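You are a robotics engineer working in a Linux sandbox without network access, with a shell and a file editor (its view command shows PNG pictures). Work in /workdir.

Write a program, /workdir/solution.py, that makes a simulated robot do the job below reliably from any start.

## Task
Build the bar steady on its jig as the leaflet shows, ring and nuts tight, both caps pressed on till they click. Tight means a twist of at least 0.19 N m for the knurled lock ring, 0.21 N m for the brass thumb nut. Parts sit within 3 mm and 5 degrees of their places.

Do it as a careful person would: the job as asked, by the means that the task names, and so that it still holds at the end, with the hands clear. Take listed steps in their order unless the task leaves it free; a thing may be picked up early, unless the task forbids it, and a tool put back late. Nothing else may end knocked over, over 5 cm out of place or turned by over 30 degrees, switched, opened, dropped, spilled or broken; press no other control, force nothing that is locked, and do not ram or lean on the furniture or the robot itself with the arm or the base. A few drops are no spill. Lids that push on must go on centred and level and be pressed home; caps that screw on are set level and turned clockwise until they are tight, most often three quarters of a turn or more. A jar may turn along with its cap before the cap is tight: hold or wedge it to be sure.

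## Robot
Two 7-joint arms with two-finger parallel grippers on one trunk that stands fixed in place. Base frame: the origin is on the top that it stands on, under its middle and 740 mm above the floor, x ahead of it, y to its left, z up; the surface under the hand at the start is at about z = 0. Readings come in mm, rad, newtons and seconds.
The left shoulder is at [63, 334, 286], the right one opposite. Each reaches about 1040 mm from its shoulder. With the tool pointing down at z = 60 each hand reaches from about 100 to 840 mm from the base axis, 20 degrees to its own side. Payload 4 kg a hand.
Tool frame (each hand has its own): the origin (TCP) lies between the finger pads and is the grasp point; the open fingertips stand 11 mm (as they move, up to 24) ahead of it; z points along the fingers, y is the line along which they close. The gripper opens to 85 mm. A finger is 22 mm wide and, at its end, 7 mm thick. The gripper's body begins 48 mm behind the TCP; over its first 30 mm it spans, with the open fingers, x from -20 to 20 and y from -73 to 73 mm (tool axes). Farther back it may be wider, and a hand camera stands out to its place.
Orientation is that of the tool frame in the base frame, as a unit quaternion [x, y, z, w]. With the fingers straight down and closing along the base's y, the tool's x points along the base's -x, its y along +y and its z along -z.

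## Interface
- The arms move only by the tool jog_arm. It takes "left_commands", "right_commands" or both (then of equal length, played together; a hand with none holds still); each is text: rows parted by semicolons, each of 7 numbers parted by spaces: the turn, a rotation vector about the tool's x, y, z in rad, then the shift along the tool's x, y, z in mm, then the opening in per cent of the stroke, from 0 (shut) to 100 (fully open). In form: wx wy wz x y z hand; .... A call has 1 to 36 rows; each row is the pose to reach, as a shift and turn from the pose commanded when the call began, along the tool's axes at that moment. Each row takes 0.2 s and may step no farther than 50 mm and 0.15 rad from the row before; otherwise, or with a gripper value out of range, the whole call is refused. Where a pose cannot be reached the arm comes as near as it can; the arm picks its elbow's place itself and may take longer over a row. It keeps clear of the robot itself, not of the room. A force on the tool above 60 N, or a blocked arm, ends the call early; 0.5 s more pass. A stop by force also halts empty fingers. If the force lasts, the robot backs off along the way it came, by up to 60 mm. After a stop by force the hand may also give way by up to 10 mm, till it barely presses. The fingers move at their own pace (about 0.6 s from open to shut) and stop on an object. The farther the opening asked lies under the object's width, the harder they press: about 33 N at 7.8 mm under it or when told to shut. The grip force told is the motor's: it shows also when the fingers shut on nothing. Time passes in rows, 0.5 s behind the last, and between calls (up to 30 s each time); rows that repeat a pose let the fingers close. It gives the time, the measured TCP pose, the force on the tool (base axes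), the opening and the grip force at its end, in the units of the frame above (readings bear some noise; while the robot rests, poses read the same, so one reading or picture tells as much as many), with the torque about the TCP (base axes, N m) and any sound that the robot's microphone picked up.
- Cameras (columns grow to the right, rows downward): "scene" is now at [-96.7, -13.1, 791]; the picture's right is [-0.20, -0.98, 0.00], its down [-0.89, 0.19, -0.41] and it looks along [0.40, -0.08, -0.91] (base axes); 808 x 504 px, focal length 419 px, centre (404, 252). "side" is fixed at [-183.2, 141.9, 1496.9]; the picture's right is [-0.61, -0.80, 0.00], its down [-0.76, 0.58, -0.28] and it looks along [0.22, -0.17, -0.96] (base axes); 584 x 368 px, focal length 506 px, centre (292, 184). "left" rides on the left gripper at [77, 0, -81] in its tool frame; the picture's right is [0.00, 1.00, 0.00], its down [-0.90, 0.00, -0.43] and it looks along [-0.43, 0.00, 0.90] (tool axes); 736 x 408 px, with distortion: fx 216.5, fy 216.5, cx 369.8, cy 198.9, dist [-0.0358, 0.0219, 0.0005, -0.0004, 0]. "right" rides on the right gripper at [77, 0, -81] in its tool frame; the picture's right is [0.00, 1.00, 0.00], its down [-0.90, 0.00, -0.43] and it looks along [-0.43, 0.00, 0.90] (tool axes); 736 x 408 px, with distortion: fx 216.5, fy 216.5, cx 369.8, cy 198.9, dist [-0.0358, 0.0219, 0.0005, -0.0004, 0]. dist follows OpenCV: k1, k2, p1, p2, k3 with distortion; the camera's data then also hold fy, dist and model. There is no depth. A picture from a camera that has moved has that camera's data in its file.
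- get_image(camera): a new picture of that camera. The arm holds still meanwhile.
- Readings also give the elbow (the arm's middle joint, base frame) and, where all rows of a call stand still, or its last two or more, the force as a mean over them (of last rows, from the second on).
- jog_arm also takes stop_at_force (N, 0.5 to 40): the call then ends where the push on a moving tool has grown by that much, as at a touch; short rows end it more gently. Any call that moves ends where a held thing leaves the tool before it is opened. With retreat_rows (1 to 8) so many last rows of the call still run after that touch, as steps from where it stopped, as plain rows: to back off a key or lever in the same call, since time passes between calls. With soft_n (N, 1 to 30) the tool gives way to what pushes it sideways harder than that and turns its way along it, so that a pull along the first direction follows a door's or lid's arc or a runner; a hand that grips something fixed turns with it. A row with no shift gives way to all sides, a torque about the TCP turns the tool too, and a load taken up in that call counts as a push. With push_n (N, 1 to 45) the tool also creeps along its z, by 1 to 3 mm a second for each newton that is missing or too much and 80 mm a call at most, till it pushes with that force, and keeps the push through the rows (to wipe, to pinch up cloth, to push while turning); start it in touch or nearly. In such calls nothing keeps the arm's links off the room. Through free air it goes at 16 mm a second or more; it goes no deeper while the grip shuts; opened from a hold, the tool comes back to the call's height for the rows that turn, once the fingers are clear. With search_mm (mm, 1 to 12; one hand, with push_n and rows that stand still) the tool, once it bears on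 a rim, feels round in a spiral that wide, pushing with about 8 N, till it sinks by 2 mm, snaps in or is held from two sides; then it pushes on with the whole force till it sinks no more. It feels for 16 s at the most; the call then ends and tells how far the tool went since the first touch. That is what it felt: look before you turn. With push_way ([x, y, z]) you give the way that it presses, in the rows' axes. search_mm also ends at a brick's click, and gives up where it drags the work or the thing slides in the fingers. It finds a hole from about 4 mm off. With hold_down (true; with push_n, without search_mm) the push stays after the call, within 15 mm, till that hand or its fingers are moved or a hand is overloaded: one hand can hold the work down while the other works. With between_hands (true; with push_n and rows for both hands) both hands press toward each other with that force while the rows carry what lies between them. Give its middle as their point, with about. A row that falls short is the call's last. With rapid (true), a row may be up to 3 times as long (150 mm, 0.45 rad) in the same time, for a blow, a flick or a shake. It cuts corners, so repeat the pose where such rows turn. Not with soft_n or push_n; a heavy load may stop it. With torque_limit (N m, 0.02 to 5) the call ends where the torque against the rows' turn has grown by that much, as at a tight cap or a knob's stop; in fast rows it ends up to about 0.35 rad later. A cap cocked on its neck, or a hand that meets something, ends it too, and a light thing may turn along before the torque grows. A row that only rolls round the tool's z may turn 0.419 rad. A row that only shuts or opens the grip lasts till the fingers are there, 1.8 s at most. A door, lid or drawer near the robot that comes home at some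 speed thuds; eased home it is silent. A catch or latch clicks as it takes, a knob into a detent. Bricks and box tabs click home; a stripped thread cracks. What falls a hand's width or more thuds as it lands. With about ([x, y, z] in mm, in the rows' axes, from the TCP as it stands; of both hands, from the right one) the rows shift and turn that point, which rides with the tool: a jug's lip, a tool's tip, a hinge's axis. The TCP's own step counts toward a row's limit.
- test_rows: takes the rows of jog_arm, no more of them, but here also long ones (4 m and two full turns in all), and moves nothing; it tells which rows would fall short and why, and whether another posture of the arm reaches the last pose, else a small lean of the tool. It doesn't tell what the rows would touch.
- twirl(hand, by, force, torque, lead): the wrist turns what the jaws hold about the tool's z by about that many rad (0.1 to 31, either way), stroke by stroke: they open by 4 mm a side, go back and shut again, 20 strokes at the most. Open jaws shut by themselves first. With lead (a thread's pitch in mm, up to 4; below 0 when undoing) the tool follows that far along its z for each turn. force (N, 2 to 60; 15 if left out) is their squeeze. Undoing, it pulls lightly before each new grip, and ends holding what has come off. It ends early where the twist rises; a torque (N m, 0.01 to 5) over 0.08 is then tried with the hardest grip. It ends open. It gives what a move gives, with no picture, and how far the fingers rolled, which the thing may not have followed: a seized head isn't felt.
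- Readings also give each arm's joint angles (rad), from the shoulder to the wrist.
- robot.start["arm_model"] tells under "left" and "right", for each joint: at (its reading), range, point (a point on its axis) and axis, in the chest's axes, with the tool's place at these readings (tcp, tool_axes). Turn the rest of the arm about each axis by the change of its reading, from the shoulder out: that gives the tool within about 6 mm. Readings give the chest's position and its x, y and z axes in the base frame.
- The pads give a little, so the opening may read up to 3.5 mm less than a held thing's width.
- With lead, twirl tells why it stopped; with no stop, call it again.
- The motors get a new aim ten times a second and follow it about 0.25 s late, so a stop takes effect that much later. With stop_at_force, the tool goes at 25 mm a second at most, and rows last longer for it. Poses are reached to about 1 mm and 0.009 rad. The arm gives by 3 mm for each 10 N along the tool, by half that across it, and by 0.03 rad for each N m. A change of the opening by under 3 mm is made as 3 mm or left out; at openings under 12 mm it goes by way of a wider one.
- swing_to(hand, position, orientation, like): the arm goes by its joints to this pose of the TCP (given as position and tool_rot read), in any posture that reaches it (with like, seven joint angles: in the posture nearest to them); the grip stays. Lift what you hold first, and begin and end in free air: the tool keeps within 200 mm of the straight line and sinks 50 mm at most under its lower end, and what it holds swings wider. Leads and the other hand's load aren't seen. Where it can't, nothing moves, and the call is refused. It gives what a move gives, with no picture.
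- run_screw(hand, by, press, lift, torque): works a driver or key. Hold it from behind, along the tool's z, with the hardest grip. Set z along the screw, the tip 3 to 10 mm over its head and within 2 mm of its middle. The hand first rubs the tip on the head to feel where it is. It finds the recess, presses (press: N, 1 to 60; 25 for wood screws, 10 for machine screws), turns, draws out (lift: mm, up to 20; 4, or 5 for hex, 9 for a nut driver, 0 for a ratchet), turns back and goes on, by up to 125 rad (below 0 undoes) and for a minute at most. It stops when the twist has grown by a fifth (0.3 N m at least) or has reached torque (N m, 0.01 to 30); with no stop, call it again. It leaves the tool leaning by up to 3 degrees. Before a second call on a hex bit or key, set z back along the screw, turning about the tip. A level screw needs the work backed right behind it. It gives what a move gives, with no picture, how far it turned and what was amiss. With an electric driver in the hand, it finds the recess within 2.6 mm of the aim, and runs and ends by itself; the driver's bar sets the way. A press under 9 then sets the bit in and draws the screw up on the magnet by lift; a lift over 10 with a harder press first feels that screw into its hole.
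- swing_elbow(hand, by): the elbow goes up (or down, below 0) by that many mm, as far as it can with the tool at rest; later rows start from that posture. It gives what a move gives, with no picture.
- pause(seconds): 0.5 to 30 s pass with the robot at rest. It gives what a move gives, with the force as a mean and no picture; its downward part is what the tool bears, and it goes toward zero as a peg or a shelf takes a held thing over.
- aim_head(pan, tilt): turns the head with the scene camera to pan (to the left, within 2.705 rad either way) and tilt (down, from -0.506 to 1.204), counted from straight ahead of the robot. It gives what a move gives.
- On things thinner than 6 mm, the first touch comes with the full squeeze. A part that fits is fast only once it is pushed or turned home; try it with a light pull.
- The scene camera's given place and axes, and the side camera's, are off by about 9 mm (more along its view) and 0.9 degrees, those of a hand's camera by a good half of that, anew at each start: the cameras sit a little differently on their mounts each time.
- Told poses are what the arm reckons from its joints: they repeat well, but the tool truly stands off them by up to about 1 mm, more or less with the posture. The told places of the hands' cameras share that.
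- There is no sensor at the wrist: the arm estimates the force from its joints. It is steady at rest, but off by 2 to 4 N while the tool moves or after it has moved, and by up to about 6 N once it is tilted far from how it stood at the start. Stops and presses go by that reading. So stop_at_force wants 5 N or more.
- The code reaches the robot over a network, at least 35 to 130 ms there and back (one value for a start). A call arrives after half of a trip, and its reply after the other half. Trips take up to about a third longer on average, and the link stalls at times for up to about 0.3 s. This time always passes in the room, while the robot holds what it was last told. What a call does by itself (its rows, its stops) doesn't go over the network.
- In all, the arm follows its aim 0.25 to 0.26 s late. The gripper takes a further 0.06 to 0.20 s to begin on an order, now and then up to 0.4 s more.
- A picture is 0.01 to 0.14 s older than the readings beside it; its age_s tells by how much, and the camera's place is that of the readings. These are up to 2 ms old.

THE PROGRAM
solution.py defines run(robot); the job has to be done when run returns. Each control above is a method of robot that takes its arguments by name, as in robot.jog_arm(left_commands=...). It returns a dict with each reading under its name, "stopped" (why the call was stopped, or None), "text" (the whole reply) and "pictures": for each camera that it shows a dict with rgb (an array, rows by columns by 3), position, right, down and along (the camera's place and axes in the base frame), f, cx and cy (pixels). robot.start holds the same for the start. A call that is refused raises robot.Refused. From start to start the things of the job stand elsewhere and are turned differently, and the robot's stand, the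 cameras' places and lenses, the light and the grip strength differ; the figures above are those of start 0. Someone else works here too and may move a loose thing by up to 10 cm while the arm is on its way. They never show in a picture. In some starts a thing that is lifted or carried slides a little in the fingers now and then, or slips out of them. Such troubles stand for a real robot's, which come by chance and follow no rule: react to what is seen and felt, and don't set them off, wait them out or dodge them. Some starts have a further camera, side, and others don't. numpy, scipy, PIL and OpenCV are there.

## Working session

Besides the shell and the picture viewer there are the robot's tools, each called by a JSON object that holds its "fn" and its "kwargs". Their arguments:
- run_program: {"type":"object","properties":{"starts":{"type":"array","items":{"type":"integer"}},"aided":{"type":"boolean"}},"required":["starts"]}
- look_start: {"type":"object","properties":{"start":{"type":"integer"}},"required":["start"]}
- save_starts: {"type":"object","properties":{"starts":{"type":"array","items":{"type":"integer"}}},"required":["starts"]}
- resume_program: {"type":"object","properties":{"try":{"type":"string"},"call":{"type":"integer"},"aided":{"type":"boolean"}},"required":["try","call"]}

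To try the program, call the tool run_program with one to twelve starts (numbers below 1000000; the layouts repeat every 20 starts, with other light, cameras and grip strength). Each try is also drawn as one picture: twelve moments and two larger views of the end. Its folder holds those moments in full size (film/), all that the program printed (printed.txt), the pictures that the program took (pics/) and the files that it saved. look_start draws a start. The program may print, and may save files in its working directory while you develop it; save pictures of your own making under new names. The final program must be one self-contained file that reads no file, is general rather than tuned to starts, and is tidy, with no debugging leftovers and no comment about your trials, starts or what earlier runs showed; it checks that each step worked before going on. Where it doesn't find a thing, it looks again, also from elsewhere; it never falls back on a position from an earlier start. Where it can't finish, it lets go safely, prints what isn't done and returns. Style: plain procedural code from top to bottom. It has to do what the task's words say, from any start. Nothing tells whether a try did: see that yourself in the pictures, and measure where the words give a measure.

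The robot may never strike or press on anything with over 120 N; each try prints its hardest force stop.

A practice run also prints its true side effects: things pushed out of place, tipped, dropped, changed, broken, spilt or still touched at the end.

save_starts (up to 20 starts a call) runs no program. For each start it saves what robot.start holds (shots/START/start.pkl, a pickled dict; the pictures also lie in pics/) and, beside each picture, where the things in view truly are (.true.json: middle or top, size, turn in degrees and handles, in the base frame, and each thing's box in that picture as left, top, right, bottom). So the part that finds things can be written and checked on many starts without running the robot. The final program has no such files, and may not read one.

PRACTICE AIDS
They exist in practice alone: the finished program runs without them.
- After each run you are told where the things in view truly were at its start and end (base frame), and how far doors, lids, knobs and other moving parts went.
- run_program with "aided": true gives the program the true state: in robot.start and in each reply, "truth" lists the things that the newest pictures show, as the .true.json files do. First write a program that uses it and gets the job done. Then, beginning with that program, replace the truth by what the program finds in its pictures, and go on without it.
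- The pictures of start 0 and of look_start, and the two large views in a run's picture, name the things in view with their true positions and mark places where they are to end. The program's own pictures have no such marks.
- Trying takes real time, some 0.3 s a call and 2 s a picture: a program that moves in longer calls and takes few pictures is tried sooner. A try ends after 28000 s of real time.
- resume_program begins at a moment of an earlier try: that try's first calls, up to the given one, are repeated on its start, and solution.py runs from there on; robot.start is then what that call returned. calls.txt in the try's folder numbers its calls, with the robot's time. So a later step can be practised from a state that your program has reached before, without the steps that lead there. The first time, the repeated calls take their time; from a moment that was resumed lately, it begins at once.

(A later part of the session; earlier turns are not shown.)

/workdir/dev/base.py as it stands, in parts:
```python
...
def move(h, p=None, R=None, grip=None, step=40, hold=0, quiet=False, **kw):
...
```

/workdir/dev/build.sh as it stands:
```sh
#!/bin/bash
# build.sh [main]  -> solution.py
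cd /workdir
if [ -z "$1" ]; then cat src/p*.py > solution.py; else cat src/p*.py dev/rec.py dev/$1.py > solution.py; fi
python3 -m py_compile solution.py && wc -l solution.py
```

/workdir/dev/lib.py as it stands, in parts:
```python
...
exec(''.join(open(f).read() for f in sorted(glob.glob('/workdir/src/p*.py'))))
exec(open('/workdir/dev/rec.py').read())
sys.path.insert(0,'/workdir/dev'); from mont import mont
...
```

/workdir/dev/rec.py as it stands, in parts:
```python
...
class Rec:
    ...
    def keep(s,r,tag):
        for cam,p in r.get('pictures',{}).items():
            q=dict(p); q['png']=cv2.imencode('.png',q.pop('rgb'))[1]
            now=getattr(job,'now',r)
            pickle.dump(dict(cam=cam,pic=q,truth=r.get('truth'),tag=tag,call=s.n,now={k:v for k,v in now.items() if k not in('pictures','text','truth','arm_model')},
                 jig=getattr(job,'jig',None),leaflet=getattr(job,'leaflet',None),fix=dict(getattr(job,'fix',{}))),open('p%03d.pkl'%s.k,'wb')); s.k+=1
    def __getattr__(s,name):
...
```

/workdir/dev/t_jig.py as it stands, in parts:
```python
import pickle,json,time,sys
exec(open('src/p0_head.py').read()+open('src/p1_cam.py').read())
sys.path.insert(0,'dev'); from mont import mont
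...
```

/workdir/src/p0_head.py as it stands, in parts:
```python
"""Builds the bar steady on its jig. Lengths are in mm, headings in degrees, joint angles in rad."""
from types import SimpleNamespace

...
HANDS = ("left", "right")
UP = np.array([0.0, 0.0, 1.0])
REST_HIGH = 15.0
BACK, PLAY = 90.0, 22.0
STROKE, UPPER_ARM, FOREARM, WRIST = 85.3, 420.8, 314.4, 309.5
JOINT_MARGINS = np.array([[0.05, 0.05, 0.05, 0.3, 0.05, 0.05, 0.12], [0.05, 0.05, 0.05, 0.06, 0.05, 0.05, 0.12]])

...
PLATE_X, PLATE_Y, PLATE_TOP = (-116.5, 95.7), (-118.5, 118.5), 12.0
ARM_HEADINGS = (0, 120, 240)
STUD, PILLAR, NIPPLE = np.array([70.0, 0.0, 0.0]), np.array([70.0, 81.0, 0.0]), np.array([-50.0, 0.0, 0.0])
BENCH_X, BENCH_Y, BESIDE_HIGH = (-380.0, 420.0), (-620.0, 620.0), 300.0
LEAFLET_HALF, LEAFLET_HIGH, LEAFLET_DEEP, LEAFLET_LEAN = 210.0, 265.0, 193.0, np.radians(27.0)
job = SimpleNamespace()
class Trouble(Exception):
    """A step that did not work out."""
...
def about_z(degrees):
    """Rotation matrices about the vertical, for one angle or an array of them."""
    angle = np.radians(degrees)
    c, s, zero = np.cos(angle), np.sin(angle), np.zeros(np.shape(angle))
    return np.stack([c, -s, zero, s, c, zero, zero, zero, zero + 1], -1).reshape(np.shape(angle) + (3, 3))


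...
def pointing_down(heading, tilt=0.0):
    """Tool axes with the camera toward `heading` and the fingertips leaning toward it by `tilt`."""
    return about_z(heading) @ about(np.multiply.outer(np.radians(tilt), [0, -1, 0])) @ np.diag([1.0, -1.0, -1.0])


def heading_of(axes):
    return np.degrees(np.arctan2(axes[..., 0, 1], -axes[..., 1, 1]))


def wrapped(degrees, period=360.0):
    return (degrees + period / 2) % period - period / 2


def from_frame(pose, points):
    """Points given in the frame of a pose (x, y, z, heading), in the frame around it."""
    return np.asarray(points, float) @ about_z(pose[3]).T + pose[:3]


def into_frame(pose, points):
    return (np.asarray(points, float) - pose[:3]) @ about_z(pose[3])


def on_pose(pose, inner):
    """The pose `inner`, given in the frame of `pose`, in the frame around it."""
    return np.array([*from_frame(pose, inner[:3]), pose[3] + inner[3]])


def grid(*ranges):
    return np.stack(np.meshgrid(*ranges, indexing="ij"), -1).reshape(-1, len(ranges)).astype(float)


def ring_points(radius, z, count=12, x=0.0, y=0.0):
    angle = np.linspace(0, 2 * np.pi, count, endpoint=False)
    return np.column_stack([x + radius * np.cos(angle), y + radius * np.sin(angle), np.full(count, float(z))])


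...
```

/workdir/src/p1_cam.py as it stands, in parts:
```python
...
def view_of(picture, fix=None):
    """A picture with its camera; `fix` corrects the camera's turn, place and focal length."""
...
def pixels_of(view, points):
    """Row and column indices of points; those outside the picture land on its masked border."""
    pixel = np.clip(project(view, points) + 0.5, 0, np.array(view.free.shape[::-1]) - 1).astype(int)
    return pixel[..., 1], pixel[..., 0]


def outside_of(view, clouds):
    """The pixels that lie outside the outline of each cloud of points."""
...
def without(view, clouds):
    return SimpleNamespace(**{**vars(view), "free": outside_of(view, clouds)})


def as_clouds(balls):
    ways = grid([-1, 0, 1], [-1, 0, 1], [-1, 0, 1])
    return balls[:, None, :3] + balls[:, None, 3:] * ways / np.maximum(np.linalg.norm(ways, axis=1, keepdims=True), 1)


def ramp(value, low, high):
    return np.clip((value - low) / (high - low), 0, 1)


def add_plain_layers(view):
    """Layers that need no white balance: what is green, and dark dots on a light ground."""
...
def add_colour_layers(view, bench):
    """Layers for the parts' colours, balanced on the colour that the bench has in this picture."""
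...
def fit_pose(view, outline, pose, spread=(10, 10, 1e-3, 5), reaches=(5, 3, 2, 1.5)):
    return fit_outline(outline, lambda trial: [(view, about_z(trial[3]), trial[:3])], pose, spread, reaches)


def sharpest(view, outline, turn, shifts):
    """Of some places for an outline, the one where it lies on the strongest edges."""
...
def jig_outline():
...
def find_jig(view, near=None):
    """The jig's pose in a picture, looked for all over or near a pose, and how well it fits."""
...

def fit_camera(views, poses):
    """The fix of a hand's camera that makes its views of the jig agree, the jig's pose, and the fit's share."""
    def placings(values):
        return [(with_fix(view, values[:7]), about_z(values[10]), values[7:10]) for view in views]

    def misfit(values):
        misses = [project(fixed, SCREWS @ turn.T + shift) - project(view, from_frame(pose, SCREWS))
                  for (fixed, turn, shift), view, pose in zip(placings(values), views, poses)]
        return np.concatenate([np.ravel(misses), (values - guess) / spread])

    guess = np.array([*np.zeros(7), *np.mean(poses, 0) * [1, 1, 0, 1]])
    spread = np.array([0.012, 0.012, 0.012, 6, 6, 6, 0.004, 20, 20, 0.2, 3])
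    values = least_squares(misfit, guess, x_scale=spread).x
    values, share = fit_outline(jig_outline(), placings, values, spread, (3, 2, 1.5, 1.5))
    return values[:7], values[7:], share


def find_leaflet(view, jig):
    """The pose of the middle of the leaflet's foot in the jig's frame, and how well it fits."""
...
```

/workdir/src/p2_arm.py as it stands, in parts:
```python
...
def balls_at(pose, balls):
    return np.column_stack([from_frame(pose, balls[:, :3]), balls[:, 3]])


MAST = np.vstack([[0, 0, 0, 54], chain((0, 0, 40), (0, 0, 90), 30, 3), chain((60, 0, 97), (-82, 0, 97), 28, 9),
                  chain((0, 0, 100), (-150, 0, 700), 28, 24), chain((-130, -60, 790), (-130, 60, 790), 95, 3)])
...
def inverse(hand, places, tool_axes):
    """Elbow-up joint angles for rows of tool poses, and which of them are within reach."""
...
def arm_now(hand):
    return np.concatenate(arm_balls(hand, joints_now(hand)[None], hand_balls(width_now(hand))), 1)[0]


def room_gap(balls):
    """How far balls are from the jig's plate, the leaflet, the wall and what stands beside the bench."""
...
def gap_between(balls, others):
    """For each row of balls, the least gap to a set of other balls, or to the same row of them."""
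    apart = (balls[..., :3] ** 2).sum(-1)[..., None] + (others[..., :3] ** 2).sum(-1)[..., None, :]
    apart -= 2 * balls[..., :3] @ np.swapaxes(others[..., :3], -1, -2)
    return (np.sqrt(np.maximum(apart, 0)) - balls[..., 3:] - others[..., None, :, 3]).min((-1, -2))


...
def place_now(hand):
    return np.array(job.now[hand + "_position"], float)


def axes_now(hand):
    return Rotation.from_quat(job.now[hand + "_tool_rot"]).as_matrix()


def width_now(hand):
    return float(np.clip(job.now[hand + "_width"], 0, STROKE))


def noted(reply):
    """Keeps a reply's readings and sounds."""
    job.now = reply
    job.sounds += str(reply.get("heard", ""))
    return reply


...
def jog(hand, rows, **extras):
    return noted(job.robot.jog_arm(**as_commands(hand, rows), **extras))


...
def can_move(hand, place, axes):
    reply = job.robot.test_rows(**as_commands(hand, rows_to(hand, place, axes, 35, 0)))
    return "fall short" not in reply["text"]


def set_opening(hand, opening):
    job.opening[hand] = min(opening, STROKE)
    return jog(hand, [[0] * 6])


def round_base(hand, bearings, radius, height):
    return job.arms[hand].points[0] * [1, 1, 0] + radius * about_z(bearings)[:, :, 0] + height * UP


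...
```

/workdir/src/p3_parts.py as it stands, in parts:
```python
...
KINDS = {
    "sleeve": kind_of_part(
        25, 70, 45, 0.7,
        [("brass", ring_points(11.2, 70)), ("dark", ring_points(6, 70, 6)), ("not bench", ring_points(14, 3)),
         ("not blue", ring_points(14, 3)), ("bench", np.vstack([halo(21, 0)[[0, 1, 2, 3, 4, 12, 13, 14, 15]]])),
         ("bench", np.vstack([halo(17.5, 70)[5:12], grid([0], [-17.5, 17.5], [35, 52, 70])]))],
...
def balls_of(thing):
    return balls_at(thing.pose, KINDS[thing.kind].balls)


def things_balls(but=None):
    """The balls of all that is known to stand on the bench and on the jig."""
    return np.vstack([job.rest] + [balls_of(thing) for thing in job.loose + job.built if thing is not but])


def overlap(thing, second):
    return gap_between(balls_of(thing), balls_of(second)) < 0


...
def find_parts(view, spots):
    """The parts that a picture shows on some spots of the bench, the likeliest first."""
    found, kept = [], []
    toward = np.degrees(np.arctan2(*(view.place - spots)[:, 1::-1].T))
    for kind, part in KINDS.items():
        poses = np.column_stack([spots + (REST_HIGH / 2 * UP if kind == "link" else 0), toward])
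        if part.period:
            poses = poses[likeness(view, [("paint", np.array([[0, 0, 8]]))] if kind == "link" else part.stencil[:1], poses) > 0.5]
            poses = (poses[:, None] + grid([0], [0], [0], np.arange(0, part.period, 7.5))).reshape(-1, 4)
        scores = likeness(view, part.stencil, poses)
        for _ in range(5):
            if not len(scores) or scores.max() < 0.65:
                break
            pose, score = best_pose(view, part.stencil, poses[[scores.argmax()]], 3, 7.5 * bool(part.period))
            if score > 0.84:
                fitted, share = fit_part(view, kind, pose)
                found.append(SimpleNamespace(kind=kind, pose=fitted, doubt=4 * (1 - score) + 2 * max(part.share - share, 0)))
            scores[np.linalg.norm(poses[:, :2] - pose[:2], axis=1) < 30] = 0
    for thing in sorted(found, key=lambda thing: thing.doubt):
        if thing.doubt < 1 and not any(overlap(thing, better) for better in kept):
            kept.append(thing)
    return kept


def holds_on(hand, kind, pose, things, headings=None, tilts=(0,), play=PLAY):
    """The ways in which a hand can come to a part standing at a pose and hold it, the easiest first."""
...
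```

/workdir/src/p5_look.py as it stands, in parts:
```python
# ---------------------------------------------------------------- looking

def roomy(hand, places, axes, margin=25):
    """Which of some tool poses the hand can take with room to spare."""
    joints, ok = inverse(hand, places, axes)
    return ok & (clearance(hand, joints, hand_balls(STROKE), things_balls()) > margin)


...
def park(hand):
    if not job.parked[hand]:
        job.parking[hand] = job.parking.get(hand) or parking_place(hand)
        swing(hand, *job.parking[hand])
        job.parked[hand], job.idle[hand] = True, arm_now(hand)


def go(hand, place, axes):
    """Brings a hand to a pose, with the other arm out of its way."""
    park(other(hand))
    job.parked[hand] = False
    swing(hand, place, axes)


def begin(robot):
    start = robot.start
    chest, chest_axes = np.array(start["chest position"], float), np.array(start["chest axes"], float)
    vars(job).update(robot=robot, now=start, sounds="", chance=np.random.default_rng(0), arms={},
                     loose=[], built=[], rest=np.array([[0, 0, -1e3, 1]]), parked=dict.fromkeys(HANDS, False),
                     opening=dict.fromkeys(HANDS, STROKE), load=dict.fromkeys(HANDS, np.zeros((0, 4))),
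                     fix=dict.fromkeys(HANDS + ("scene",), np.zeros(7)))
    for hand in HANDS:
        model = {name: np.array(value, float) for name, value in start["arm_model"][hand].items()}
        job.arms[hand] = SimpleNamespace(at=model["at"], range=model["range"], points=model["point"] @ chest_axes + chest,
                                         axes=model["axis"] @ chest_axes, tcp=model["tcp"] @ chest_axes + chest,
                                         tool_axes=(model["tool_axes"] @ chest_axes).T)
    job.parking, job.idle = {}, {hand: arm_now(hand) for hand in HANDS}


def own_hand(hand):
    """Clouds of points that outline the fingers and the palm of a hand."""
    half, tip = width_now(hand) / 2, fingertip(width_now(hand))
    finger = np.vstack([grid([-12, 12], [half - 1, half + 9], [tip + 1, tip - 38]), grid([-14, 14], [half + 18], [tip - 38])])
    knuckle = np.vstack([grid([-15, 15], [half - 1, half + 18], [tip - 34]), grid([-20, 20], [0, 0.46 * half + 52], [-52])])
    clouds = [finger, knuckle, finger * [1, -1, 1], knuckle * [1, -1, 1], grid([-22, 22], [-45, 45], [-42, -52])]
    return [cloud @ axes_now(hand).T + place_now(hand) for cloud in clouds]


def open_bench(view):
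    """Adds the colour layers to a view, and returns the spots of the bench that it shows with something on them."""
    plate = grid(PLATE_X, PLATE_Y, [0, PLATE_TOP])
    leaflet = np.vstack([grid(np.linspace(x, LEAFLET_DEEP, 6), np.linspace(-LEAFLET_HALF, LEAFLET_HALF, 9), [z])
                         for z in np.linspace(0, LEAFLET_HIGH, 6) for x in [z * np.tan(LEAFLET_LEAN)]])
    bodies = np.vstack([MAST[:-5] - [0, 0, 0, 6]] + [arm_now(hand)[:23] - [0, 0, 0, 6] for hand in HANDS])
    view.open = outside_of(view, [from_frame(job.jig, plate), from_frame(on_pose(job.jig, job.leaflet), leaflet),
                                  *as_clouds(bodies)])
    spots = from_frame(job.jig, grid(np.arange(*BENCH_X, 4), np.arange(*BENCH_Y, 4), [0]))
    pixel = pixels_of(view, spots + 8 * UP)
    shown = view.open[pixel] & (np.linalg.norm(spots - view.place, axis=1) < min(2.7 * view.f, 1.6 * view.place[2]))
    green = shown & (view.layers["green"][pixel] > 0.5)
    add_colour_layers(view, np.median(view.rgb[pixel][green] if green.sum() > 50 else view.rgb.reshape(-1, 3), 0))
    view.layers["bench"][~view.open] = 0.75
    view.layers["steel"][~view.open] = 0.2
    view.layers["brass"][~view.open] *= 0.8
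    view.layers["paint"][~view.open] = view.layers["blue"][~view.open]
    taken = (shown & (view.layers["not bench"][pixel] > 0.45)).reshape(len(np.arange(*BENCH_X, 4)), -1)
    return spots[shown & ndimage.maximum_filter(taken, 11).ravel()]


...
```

```bash
cd /workdir && sed -i 's/if thing.doubt < 1 and/if thing.doubt < 0.7 and/' src/p3_parts.py && python3 - <<'E'
s=open('src/p0_head.py').read()
s=s.replace('''BACK, PLAY = 90.0, 22.0
''','''BACK, PLAY = 90.0, 22.0
TILTS = (0, 15, 30, 45, -15, -30, -42)
''')
open('src/p0_head.py','w').write(s)

s=open('src/p5_look.py').read()
old=s[s.index('def begin(robot):'):s.index('def own_hand(')]
s=s.replace(old,'')
old=s[s.index('def open_bench('):]
new='''def picture(camera):
    view = view_of(job.robot.get_image(camera=camera)["pictures"][camera], job.fix[camera])
    add_plain_layers(view)
    return without(view, own_hand(camera)) if camera in HANDS else view


def bench_spots():
    return from_frame(job.jig, BENCH.reshape(-1, 3))


def open_bench(view):
    """Adds the colour layers to a view. Returns which spots of the bench it shows, and which with something on them."""
    plate = grid(PLATE_X, PLATE_Y, [0, PLATE_TOP])
    leaflet = np.vstack([grid(np.linspace(x, LEAFLET_DEEP, 6), np.linspace(-LEAFLET_HALF, LEAFLET_HALF, 9), [z])
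                         for z in np.linspace(0, LEAFLET_HIGH, 6) for x in [z * np.tan(LEAFLET_LEAN)]])
    bodies = np.vstack([MAST[:-5] - [0, 0, 0, 6]] + [arm_now(hand)[:23] - [0, 0, 0, 6] for hand in HANDS])
    view.open = outside_of(view, [from_frame(job.jig, plate), from_frame(on_pose(job.jig, job.leaflet), leaflet),
                                  *as_clouds(bodies), *built_clouds()])
    view.range = min(2.7 * view.f, 1.6 * view.place[2])
    pixel = pixels_of(view, bench_spots() + 8 * UP)
    shown = view.open[pixel] & (np.linalg.norm(bench_spots() - view.place, axis=1) < view.range)
    green = shown & (view.layers["green"][pixel] > 0.5)
    add_colour_layers(view, np.median(view.rgb[pixel][green] if green.sum() > 50 else view.rgb.reshape(-1, 3), 0))
    view.layers["bench"][~view.open] = 0.75
    view.layers["steel"][~view.open] = 0.2
    view.layers["brass"][~view.open] *= 0.8
    view.layers["paint"][~view.open] = view.layers["blue"][~view.open]
    return shown.reshape(BENCH.shape[:2]), (shown & (view.layers["not bench"][pixel] > 0.45)).reshape(BENCH.shape[:2])


def built_clouds():
    return [cloud for thing in job.built for cloud in clouds_of(thing.kind, thing.pose)]


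def look(camera):
    """Takes a picture, and brings what is known of the bench and its loose parts up to date with it."""
    view = picture(camera)
    shown, taken = open_bench(view)
    found = find_parts(view, BENCH_INDEX[shown & ndimage.maximum_filter(taken, 11)])

    def is_outdated(thing):
        balls = balls_of(thing)
        in_view = (view.open[pixels_of(view, as_clouds(balls).reshape(-1, 3))].all()
                   and np.linalg.norm(thing.pose[:3] - view.place) < 0.9 * view.range)
        return in_view or any(overlap(thing, new) or (new.kind == thing.kind and np.linalg.norm((new.pose - thing.pose)[:2]) < 35)
                              for new in found)

    job.loose = found + [thing for thing in job.loose if not is_outdated(thing)]
    job.bare[shown], job.unseen[ndimage.minimum_filter(shown, 9)] = ~taken[shown], False
    return found


def look_from_above():
    """Looks the bench over with the scene camera, both arms being out of the way."""
    for hand in HANDS:
        park(hand)
    for pan in (-1.0, 1.0, 0.0):
        noted(job.robot.aim_head(pan=pan, tilt=1.15))
        look("scene")


def look_for(kind):
    """Looks from above, and then with the hands wherever the bench has not been seen, till a part of a kind shows."""
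    job.unseen = np.ones(BENCH.shape[:2], bool)
    look_from_above()
    bearings, radii, turns = grid(np.arange(-160, 161, 20), [210, 330, 450, 570], [0, 180]).T
    axes, lookouts = pointing_down(bearings + turns), []
    for hand in HANDS:
        places = round_base(hand, bearings, radii[:, None], 230)
        lookouts += [(hand, places[k], axes[k]) for k in np.flatnonzero(roomy(hand, places, axes, 30))]
    middles = np.array([place + 30 * turn[:, 0] for _, place, turn in lookouts])
    offsets = bench_spots()[:, :2] - middles[:, None, :2]
    in_sight = (np.abs(offsets @ np.array([turn[:2, :2] for _, _, turn in lookouts])) < [130, 230]).all(2)
    likely = ramp(np.linalg.norm(bench_spots() - job.jig[:3], axis=1), 700, 300) * (room_gap(np.column_stack([bench_spots(), np.zeros(BENCH[..., 0].size)])) > 20)
    for _ in range(30):
        if any(thing.kind == kind for thing in job.loose):
            return
        best = (in_sight @ (likely * (job.unseen.ravel() + 0.03))).argmax()
        likely[in_sight[best]] *= 0.4
        with suppress(Trouble):
            go(*lookouts[best])
            look(lookouts[best][0])
    raise Trouble(f"no {kind} is to be seen")


def jig_views(hand, count):
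    """Tool poses, as unlike each other as can be, from which a hand's camera sees the jig."""
    headings, tilts, distances = grid(np.arange(0, 360, 30), [-20, 0, 20], [130, 210]).T
    axes = pointing_down(headings, tilts)
    places = job.jig[:3] - 25 * axes[:, :, 0] - distances[:, None] * axes[:, :, 2]
    ok = roomy(hand, places, axes, 35) & (np.abs(inverse(hand, places, axes)[0][:, 6]) < 2.6)
    traits = np.column_stack([axes[:, :2, 1], tilts / 50, distances / 130])[ok]
    chosen = [0]
    while len(chosen) < min(count, ok.sum()):
        chosen.append(np.linalg.norm(traits[:, None] - traits[chosen], axis=2).min(1).argmax())
    chosen = np.flatnonzero(ok)[chosen] if ok.any() else np.zeros(0, int)
    chosen = chosen[np.argsort(inverse(hand, places[chosen], axes[chosen])[0][:, 6])]
    return list(zip(places[chosen], axes[chosen]))


def find_workplace():
    """Finds the jig and the leaflet with the scene camera."""
    for pan in (None, 0.0, 0.5, -0.5, 1.0, -1.0):
        if pan is not None:
            noted(job.robot.aim_head(pan=pan, tilt=1.1))
        view = picture("scene")
        jig, score = find_jig(view)
        if score > 0.6:
            job.leaflet, job.jig = find_leaflet(view, jig)[0], jig * [1, 1, 0, 1]
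            return
    raise Trouble("the jig is not to be seen")


def calibrate():
    """Measures on the jig how each camera sits on its mount, and where the jig stands."""
    fits = []
    for hand in HANDS:
        views, poses = [], []
        for place, axes in jig_views(hand, 5):
            with suppress(Trouble):
                go(hand, place, axes)
                view = picture(hand)
                pose, score = find_jig(view, job.jig)
                if score > 0.5:
                    views.append(view)
                    poses.append(pose)
        if views:
            job.fix[hand], pose, share = fit_camera(views, poses)
            fits.append((len(views) * share, pose))
    if not fits:
        raise Trouble("neither hand's camera gets to see the jig")
    job.jig = max(fits, key=lambda fit: fit[0])[1]
    for hand in HANDS:
        park(hand)
    view = picture("scene")
    pose, score = find_jig(view, job.jig)
    if score > 0.6:
        job.fix["scene"] = fit_camera([view], [pose], job.jig)[0]


'''
new=new.replace('BENCH_INDEX[shown & ndimage.maximum_filter(taken, 11)]','bench_spots()[(shown & ndimage.maximum_filter(taken, 11)).ravel()]')
s=s.replace(old,new)
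s=s.replace('''# ---------------------------------------------------------------- looking
''','''# ---------------------------------------------------------------- looking

BENCH = np.stack(np.meshgrid(np.arange(*BENCH_X, 4), np.arange(*BENCH_Y, 4), 0, indexing="ij"), -1)[:, :, 0]

''')
open('src/p5_look.py','w').write(s)

s=open('src/p0_head.py').read()
s=s.replace('from types import','from contextlib import suppress\nfrom types import')
open('src/p0_head.py','w').write(s)

s=open('src/p1_cam.py').read()
s=s.replace('''def fit_camera(views, poses):
    """The fix of a hand's camera that makes its views of the jig agree, the jig's pose, and the fit's share."""''','''def fit_camera(views, poses, known=None):
    """The fix of a camera that makes its views of the jig agree, the jig's pose unless known, and the fit's share."""''')
s=s.replace('''    guess = np.array([*np.zeros(7), *np.mean(poses, 0) * [1, 1, 0, 1]])
    spread = np.array([0.012, 0.012, 0.012, 6, 6, 6, 0.004, 20, 20, 0.2, 3])
''','''    guess = np.array([*np.zeros(7), *(np.mean(poses, 0) * [1, 1, 0, 1] if known is None else known)])
    spread = np.array([0.012, 0.012, 0.012, 6, 6, 6, 0.004, *([20, 20, 0.2, 3] if known is None else [0.1] * 4)])
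''')
open('src/p1_cam.py','w').write(s)

s=open('src/p3_parts.py').read()
s=s.replace('''def things_balls(but=None):''','''def clouds_of(kind, pose):
    """Clouds of points that outline a part."""
    part = KINDS[kind]
    if kind == "link":
        return [from_frame(pose, grid([-55, 55], [-14, 14], [0, 9]))]
    clouds = [np.vstack([ring_points(part.width / 2 + 3, z) for z in (0, part.high + 1)])]
    if kind == "housing":
        clouds += [grid([20, 85], [-15, 15], [0, 14]) @ about_z(heading).T for heading in ARM_HEADINGS]
    return [from_frame(pose, cloud) for cloud in clouds]


def things_balls(but=None):''')
open('src/p3_parts.py','w').write(s)
E
cat > src/p6_fetch.py <<'E'
# ---------------------------------------------------------------- fetching
# `job.grip` is the pose of the held part in the level frame of the tool that holds it.

def tool_pose(hand):
    return np.array([*place_now(hand), heading_of(axes_now(hand))])


def held_pose(hand):
    return on_pose(tool_pose(hand), job.grip)


def note_grip(hand, kind, pose):
    job.grip = np.array([*into_frame(tool_pose(hand), pose[:3]), pose[3] - tool_pose(hand)[3]])
    balls = balls_at(pose, KINDS[kind].balls)
    job.load[hand] = np.column_stack([(balls[:, :3] - place_now(hand)) @ axes_now(hand), balls[:, 3]])


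def has_hold(hand, kind):
    return -3.5 < width_now(hand) - KINDS[kind].width < 2


def let_go(hand, play=14):
    set_opening(hand, width_now(hand) + play)
    job.load[hand], job.held = np.zeros((0, 4)), None


def draw_back(hand, distance=BACK):
    return move(hand, place_now(hand) - distance * axes_now(hand)[:, 2], axes_now(hand))


def feel_to(hand, place, axes):
    """Moves the tool to a place, or until it touches something; tells whether it got there."""
    move(hand, place, axes, step=5, stop_at_force=7)
    return np.linalg.norm(place_now(hand) - place) < 2.5


def come_close(hold, thing):
    """Brings a hand before a part and looks at it from there. Returns the hold and the part as now seen."""
    for _ in range(3):
        go(hold.hand, hold.place - BACK * hold.axes[:, 2], hold.axes)
        alike = [new for new in look(hold.hand) if new.kind == thing.kind and np.linalg.norm((new.pose - thing.pose)[:2]) < 40]
        if not alike:
            job.loose = [old for old in job.loose if old is not thing]
            raise Trouble(f"the {thing.kind} is not where it was seen")
        new = min(alike, key=lambda new: np.linalg.norm((new.pose - thing.pose)[:2]))
        turn = wrapped(new.pose[3] - thing.pose[3], KINDS[new.kind].period) if KINDS[new.kind].period else 0
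        holds = holds_on(hold.hand, new.kind, new.pose, things_balls(new), [hold.heading + turn], [hold.tilt])
        if not holds:
            raise Trouble(f"there is no room to take the {thing.kind} from this side")
        if np.linalg.norm(holds[0].place - hold.place) < 15 and abs(turn) < 10:
            return holds[0], new
        hold, thing = holds[0], new
    raise Trouble(f"the {thing.kind} does not stay where it is seen")


def pick_up(hold, thing):
    hand, kind = hold.hand, thing.kind
    job.failed.append((hand, hold.place, hold.axes))
    hold, thing = come_close(hold, thing)
    set_opening(hand, KINDS[kind].width + PLAY)
    if not can_move(hand, hold.place, hold.axes):
        raise Trouble(f"the {hand} hand does not reach the {kind}")
    move(hand, hold.place - 75 * hold.axes[:, 2], hold.axes)
    job.low = hand
    if not (feel_to(hand, hold.place - 8 * hold.axes[:, 2], hold.axes) and feel_to(hand, hold.place, hold.axes)):
        raise Trouble(f"the hand met something on its way to the {kind}")
    set_opening(hand, 0)
    if not has_hold(hand, kind):
        let_go(hand)
        raise Trouble(f"the fingers did not close on the {kind}")
    job.failed.pop()
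    job.loose = [old for old in job.loose if old is not thing]
    if thing.pose[2] > REST_HIGH - 2 and kind == "link":
        job.rest = np.vstack([job.rest, balls_of(thing) - [0, 0, 8, 0]])
    job.held = SimpleNamespace(kind=kind, hand=hand, tilt=hold.tilt)
    note_grip(hand, kind, thing.pose)
    job.grip[1] = 0
    draw_back(hand)
    job.low = None
    if not has_hold(hand, kind):
        raise Trouble(f"the {kind} slipped out of the fingers")


def free_spot(takers):
    """A pose on the bare bench where the held part can be set down and one of some hands can take it from above."""
    kind, hand = job.held.kind, job.held.hand
    room = 4 * ndimage.distance_transform_edt(np.pad(ndimage.median_filter(job.bare, 3), 1))[1:-1, 1:-1]
    spots, room = from_frame(job.jig, BENCH[::6, ::6].reshape(-1, 3)), room[::6, ::6].ravel()
    size = np.linalg.norm(KINDS[kind].balls[:, :2], axis=1).max() + 12
    reach = np.max([np.abs(np.linalg.norm(spots - round_base(side, [0], 0, 0), axis=1) - 460) for side in {hand, takers[0]}], 0)
    merit = np.minimum(room - size, 50) - 0.4 * np.maximum(reach - 120, 0) - 0.03 * np.linalg.norm(spots - job.jig[:3], axis=1)
    things = things_balls()
    for k in [k for k in np.argsort(-merit) if room[k] > size + 8][:60]:
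        for hold in holds_on(hand, kind, np.array([*spots[k], 0]), things, np.arange(0, 360, 30), [job.held.tilt])[:4]:
            pose = np.array([*spots[k], hold.heading + job.grip[3]])
            if gap_between(balls_at(pose, KINDS[kind].balls), things) > 15 and any(holds_on(taker, kind, pose, things) for taker in takers):
                return pose, hold
    raise Trouble(f"there is no free spot for the {kind}")


def set_down(takers):
    """Stands the held part on a free spot of the bench."""
    kind, hand = job.held.kind, job.held.hand
    pose, hold = free_spot(takers)
    place = pose[:3] - about_z(hold.heading) @ job.grip[:3]
    go(hand, place - BACK * hold.axes[:, 2], hold.axes)
    if not has_hold(hand, kind):
        raise Trouble(f"the {kind} slipped out of the fingers")
    job.low = hand
    move(hand, place + 30 * UP, hold.axes)
    feel_to(hand, place - 3 * UP, hold.axes)
    let_go(hand, PLAY)
    job.loose.append(SimpleNamespace(kind=kind, pose=pose, doubt=0))
    draw_back(hand)
    job.low = None


def fetch(kind, seat, placings):
    """Ends with a part of a kind held from above, in a way that suits one of the holds `placings` at its seat.

    A part that can't be taken so where it lies is first carried to a free spot.
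    """
    period, takers = KINDS[kind].period, list(dict.fromkeys(hold.hand for hold in placings))

    def cost(hold, thing):
        suits = [placing.cost for placing in placings if placing.hand == hold.hand and not hold.tilt
                 and (period < 360 or abs(wrapped(placing.heading - seat[3] - hold.heading + thing.pose[3])) < 5)]
        return hold.cost + 2 * thing.doubt + min(suits + [placings[0].cost + 6]), bool(suits)

    for _ in range(3):
        if not any(thing.kind == kind for thing in job.loose):
            look_for(kind)
        options = [(*cost(hold, thing), hold, thing) for thing in job.loose if thing.kind == kind for hand in HANDS
                   for hold in holds_on(hand, kind, thing.pose, things_balls(thing), tilts=TILTS)]
        if not options:
            job.loose = [thing for thing in job.loose if thing.kind != kind]
            raise Trouble(f"neither hand can take the {kind} where it lies")
        _, suits, hold, thing = min(options, key=lambda option: option[0])
        pick_up(hold, thing)
        if suits:
            return
        set_down(takers)
    raise Trouble(f"no hand gets a hold on the {kind} that suits its place")


E
cat > src/p7_fit.py <<'E'
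# ---------------------------------------------------------------- putting parts on

def step_of(kind, place, heading, entry, seat, lead=0.0):
    """A part's final pose on the jig, the height at which its foot meets the work, and at which it is let go."""
    return SimpleNamespace(kind=kind, pose=np.array([*place, heading], float), entry=entry, seat=seat, lead=lead)


STEPS = [
    step_of("sleeve", 12 * UP, 0, 34, 12),
    step_of("housing", 12 * UP, 0, 82, 12),
    step_of("bearing", 20 * UP, 0, 82, 57),
    step_of("spacer", 32 * UP, 0, 82, 57),
    step_of("bearing", 44 * UP, 0, 82, 57),
    step_of("lock ring", 57 * UP, 0, 82, 61, 1.5),
    *[step_of("link", about_z(turn) @ (STUD + PILLAR) / 2 + 22 * UP, turn + 90, 36, 22) for turn in ARM_HEADINGS],
    *[step_of("nut", about_z(turn) @ STUD + 30 * UP, 0, 36, 36, 1.25) for turn in ARM_HEADINGS],
    step_of("red cap", NIPPLE + 30 * UP, 0, 38, 30),
    step_of("yellow cap", 74 * UP, 0, 82, 74),
]


def seat_of(step, jig):
    """The pose in which a step's part is let go. Parts on the housing follow its turn between the jig's pins."""
    pose = np.array([*step.pose[:2], step.seat, step.pose[3]])
    return on_pose(jig, on_pose(np.array([0, 0, 0, job.housing_turn]), pose))


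def placings_for(step, hands=HANDS):
    holds = [hold for hand in hands for hold in holds_on(hand, step.kind, seat_of(step, job.jig), things_balls(), play=12)]
    if step.lead:
        holds = [hold for hold in holds if with_stroke(hold, holds) >= 30]
    if not holds:
        raise Trouble(f"no hand gets to the place of the {step.kind}")
    return sorted(holds, key=lambda hold: hold.cost)


def with_stroke(hold, holds):
    """Notes and returns how far a hand can turn clockwise from a hold; a short stroke makes the hold dearer."""
    hold.stroke = 0
    while hold.stroke < 165 and any(
            then.hand == hold.hand and abs(wrapped(hold.heading - hold.stroke - 15 - then.heading)) < 1
            and abs(abs(then.roll - hold.roll) - np.radians(hold.stroke + 15)) < 0.5 and abs(then.roll) < 2.75 for then in holds):
        hold.stroke += 15
    hold.cost += (165 - hold.stroke) / 20
    return hold.stroke


def measure(hand, kind):
    """Measures in one picture how the part sits in the fingers and where the jig stands; returns the jig's pose."""
    view, part, pose = picture(hand), KINDS[kind], held_pose(hand)
    around = grid(np.arange(-6, 6.1, 0.75), [0], np.arange(-12, 4.1, 0.75)) @ about_z(tool_pose(hand)[3]).T
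    start = [*sharpest(view, part.outline, about_z(pose[3]), pose[:3] + around), pose[3]]
    fitted, share = fit_pose(view, part.outline, start, (2, 2, 2, 3 if part.period else 1e-3), (2, 2, 1.5))
    jig, jig_share = fit_pose(without(view, built_clouds() + clouds_of(kind, pose)), jig_outline(), job.jig, (2, 2, 2, 0.5), (3, 2, 1.5))
    trace("measure", kind, grip=into_frame(tool_pose(hand), fitted[:3]) - job.grip[:3], turn=fitted[3] - pose[3], share=share, jig=jig - job.jig, jig_share=jig_share)
    if share > 0.4:
        note_grip(hand, kind, fitted)
    return jig if jig_share > 0.4 else job.jig


def tool_for(pose, height):
    """The tool's place and axes that bring the held part upright to a pose's place, with its foot at a height."""
    heading = pose[3] - job.grip[3]
    return np.array([*pose[:2], height]) - about_z(heading) @ job.grip[:3], pointing_down(heading)


def push(hand, force, **extras):
    return jog(hand, [[0] * 6] * 3, push_n=force, **extras)


def put_on(step, hold):
    """Brings the held part over its place and lowers it to its seat, feeling for the way in where it meets a rim."""
    hand, kind, turns_freely = hold.hand, step.kind, not KINDS[step.kind].period
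    go(hand, hold.place + BACK * UP, hold.axes)
    job.low, jig = hand, job.jig
    for _ in range(3):
        for height in (step.entry + 15, step.entry + 4):
            seat = seat_of(step, jig)
            seat[3] = hold.heading + job.grip[3] + (0 if turns_freely else wrapped(seat[3] - hold.heading - job.grip[3], KINDS[kind].period))
            move(hand, *tool_for(seat, jig[2] + height))
            if not has_hold(hand, kind):
                raise Trouble(f"the {kind} slipped out of the fingers")
            if height > step.entry + 4:
                jig = measure(hand, kind)
        job.sounds = ""
        feel_to(hand, *tool_for(seat, seat[2] - 4))
        trace("touch", kind, miss=held_pose(hand)[:3] - seat[:3], sounds=job.sounds)
        if "cap" in kind and "snap" not in job.sounds:
            push(hand, 16, search_mm=4)
            trace("search", kind, miss=held_pose(hand)[:3] - seat[:3], sounds=job.sounds)
        for _ in range(2):
            if "cap" not in kind and held_pose(hand)[2] > seat[2] + 2.5:
                push(hand, 10, search_mm=4)
                trace("search", kind, miss=held_pose(hand)[:3] - seat[:3], sounds=job.sounds)
        if "snap" in job.sounds if "cap" in kind else held_pose(hand)[2] < seat[2] + 2.5:
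            return
        move(hand, place_now(hand) + (jig[2] + step.entry + 10 - held_pose(hand)[2]) * UP, axes_now(hand), step=10)
    raise Trouble(f"the {kind} does not go on")


def roll(hand, angle, sink=0.0):
    """Turns the tool clockwise about its axis while it sinks; returns the twist that it meets at the end."""
    shares = np.linspace(0, 1, int(abs(angle) / 0.41) + 2)[1:]
    return -jog(hand, [[0, 0, share * angle, 0, 0, share * sink] for share in shares])[hand + "_moment"][2] * -1


def screw_on(step, hold):
    """Runs the held part down its thread stroke by stroke, and goes on till the fingers slip on it with their hardest grip."""
    hand, stroke, place = hold.hand, np.radians(hold.stroke), place_now(hold.hand)
    travel, pitch, rolled, slipped = step.seat - step.pose[2], step.lead / (2 * np.pi), 0.0, 0.0
    while rolled * pitch < travel + 3 * step.lead:
        twists = []
        while len(twists) < 8:
            if rolled:
                move(hand, place - min(rolled * pitch + 0.5, travel) * UP, hold.axes)
                set_opening(hand, 0)
                if not has_hold(hand, step.kind):
                    raise Trouble(f"the {step.kind} is gone from its thread")
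            parts = int(np.ceil(stroke / 0.4)) if rolled * pitch > travel - step.lead else 1
            twists += [roll(hand, stroke / parts, stroke / parts * pitch * (rolled * pitch < travel)) for _ in range(parts)] * (parts > 1)
            rolled += stroke
            let_go(hand, 11)
            roll(hand, -stroke)
        trace("twist", step.kind, turns=rolled / 2 / np.pi, twist=np.mean(twists))
        slipped = slipped + 1 if np.mean(twists) > 0.13 else 0
        if slipped == 2:
            return
    raise Trouble(f"the {step.kind} does not get tight")


def check(step, hand):
    """Looks at a part that has been put on, and notes it as built."""
    view, part = picture(hand), KINDS[step.kind]
    jig = fit_pose(without(view, built_clouds() + clouds_of(step.kind, on_pose(job.jig, step.pose))), jig_outline(), job.jig, (2, 2, 2, 0.5), (3, 2, 1.5))[0]
    wanted = on_pose(jig, on_pose(np.array([0, 0, 0, job.housing_turn]), step.pose))
    pose, share = fit_pose(view, part.outline, wanted, (2, 2, 2, 2 if part.period else 1e-3), (2, 2, 1.5))
    trace("check", step.kind, miss=pose - wanted, share=share)
    if step.kind == "housing":
        job.housing_turn = np.clip(pose[3] - jig[3], -1.5, 1.5)
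    job.built.append(SimpleNamespace(kind=step.kind, pose=on_pose(job.jig, step.pose)))


def do_step(step):
    placings, seat = placings_for(step), seat_of(step, job.jig)
    fetch(step.kind, seat, placings)
    hand, period = job.held.hand, KINDS[step.kind].period
    hold = min((hold for hold in placings_for(step, [hand])
                if not period or abs(wrapped(hold.heading + job.grip[3] - seat[3], period)) < 10), key=lambda hold: hold.cost, default=None)
    if hold is None:
        raise Trouble(f"the {step.kind} is not held as its place needs")
    put_on(step, hold)
    if step.lead:
        screw_on(step, hold)
    else:
        let_go(hand, 11)
    draw_back(hand, 70)
    job.low = None
    check(step, hand)


E
cat > src/p8_run.py <<'E'
# ---------------------------------------------------------------- the job

def begin(robot):
    start = robot.start
    chest, chest_axes = np.array(start["chest position"], float), np.array(start["chest axes"], float)
    vars(job).update(robot=robot, now=start, sounds="", chance=np.random.default_rng(0), arms={}, parking={},
                     loose=[], built=[], failed=[], rest=np.array([[0, 0, -1e3, 1]]), held=None, low=None, housing_turn=0.0,
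                     bare=np.zeros(BENCH.shape[:2], bool), unseen=np.ones(BENCH.shape[:2], bool),
                     parked=dict.fromkeys(HANDS, False), opening=dict.fromkeys(HANDS, STROKE),
                     load=dict.fromkeys(HANDS, np.zeros((0, 4))), fix=dict.fromkeys(HANDS + ("scene",), np.zeros(7)))
    for hand in HANDS:
        model = {name: np.array(value, float) for name, value in start["arm_model"][hand].items()}
        job.arms[hand] = SimpleNamespace(at=model["at"], range=model["range"], points=model["point"] @ chest_axes + chest,
                                         axes=model["axis"] @ chest_axes, tcp=model["tcp"] @ chest_axes + chest,
                                         tool_axes=(model["tool_axes"] @ chest_axes).T)
    job.idle = {hand: arm_now(hand) for hand in HANDS}


def clear_up():
    """After a mishap: draws the hand back from the work, and sets down what it still holds."""
    if job.held and not has_hold(job.held.hand, job.held.kind):
        let_go(job.held.hand)
    if job.low:
        draw_back(job.low)
        job.low = None
    if job.held:
        set_down([job.held.hand])


def with_retries(step):
    for _ in range(7):
        try:
            clear_up()
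            return do_step(step)
        except Trouble as trouble:
            print(f"{trouble}; trying again")
    clear_up()
    do_step(step)


def run(robot):
    begin(robot)
    try:
        find_workplace()
        calibrate()
        for step in STEPS:
            with_retries(step)
    except (Trouble, robot.Refused) as trouble:
        print(f"Stopped: {trouble}. Not done:", ", ".join(step.kind for step in STEPS[len(job.built):]))
    for hand in HANDS * hasattr(job, "jig"):
        with suppress(Trouble, robot.Refused):
            clear_up()
            park(hand)
E
cat > dev/m_full.py <<'E'
def trace(what,kind='',**kw):
    line='## %s %s '%(what,kind)+' '.join('%s=%s'%(k,np.round(v,2) if not isinstance(v,str) else v) for k,v in kw.items())
    job.robot.log.write(line+'\n'); job.robot.log.flush()
def tagged(name):
    f=globals()[name]
    def g(*a,**k):
        old=job.robot.tag; job.robot.tag=name+' '+' '.join(x if isinstance(x,str) else getattr(x,'kind','') for x in a)
        job.robot.log.write('>> '+job.robot.tag+' '+' '.join('%s h%.0f t%.0f c%.1f s%s'%(x.hand,x.heading,x.tilt,x.cost,getattr(x,'stroke','')) for x in a if hasattr(x,'cost'))+'\n')
        try: return f(*a,**k)
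        except Trouble as e:
            job.robot.log.write('!! %s: %s\n'%(name,e)); raise
        finally: job.robot.tag=old
    globals()[name]=g
for n in ('calibrate','look_for','come_close','pick_up','set_down','put_on','measure','check','screw_on','do_step'): tagged(n)
real_run=run
def run(robot):
    rb=Rec(robot)
    try: real_run(rb)
    finally:
        if hasattr(job,'now'): print('built',len(job.built),'t',job.now['time'],'calls',rb.n)
E
python3 - <<'E'
s=open('/workdir/dev/rec.py').read()
s=s.replace("fix=dict(getattr(job,'fix',{})))","fix=dict(getattr(job,'fix',{})),state={k:getattr(job,k,None) for k in ('grip','held','built','loose','housing_turn')})")
open('/workdir/dev/rec.py','w').write(s)
E
grep -n "Mz\|moment" dev/e1[0-2].py dev/base.py | head; grep -h -m3 "M" runs/012_start0/printed.txt | head
```

```text
dev/e11.py:11:        s='%.2f'%r['left_moment'][2]
dev/e11.py:13:        out.append((r['left_moment'][2],s))
dev/base.py:18:    print(tag, h, 'at', r[h+'_position'], r[h+'_tool_rot'], 'F', r[h+'_ft_force'], 'M', r[h+'_moment'], 'w', r[h+'_width'], r[h+'_finger_force'], r['stopped'], 't', r['time'],
dev/base.py:52:    print(tag, h[0], r[h+'_position'], 'F', r[h+'_ft_force'], 'M', r[h+'_moment'], 'w', r[h+'_width'], r[h+'_finger_force'], 't', r['time'],
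dev/base.py:105:        s='%.2f'%r['left_moment'][2]
dev/base.py:107:        out.append((r['left_moment'][2],s))
[ 311.64 -104.66   83.7 ] l [311.5, -104.5, 84.0] F [0.1, 0.9, 3.1] M [-0.16, -0.02, 0.06] w 55.9 32.7 t 648.0 {}
[ 311.56 -104.56   83.88] l [311.8, -104.9, 83.9] F [1.1, 1.9, 1.1] M [-0.32, 0.05, 0.07] w 66.0 0.1 t 707.0 {}
```

```bash
cd /workdir && sed -i 's/return -jog(hand, \[\[0, 0, share \* angle, 0, 0, share \* sink\] for share in shares\])\[hand + "_moment"\]\[2\] \* -1/return jog(hand, [[0, 0, share * angle, 0, 0, share * sink] for share in shares])[hand + "_moment"][2]/' src/p7_fit.py && grep -n "_moment" src/p7_fit.py && dev/build.sh m_full && python3 -m pyflakes solution.py 2>/dev/null | head
```

```text
104:    return jog(hand, [[0, 0, share * angle, 0, 0, share * sink] for share in shares])[hand + "_moment"][2]
1374 solution.py
```

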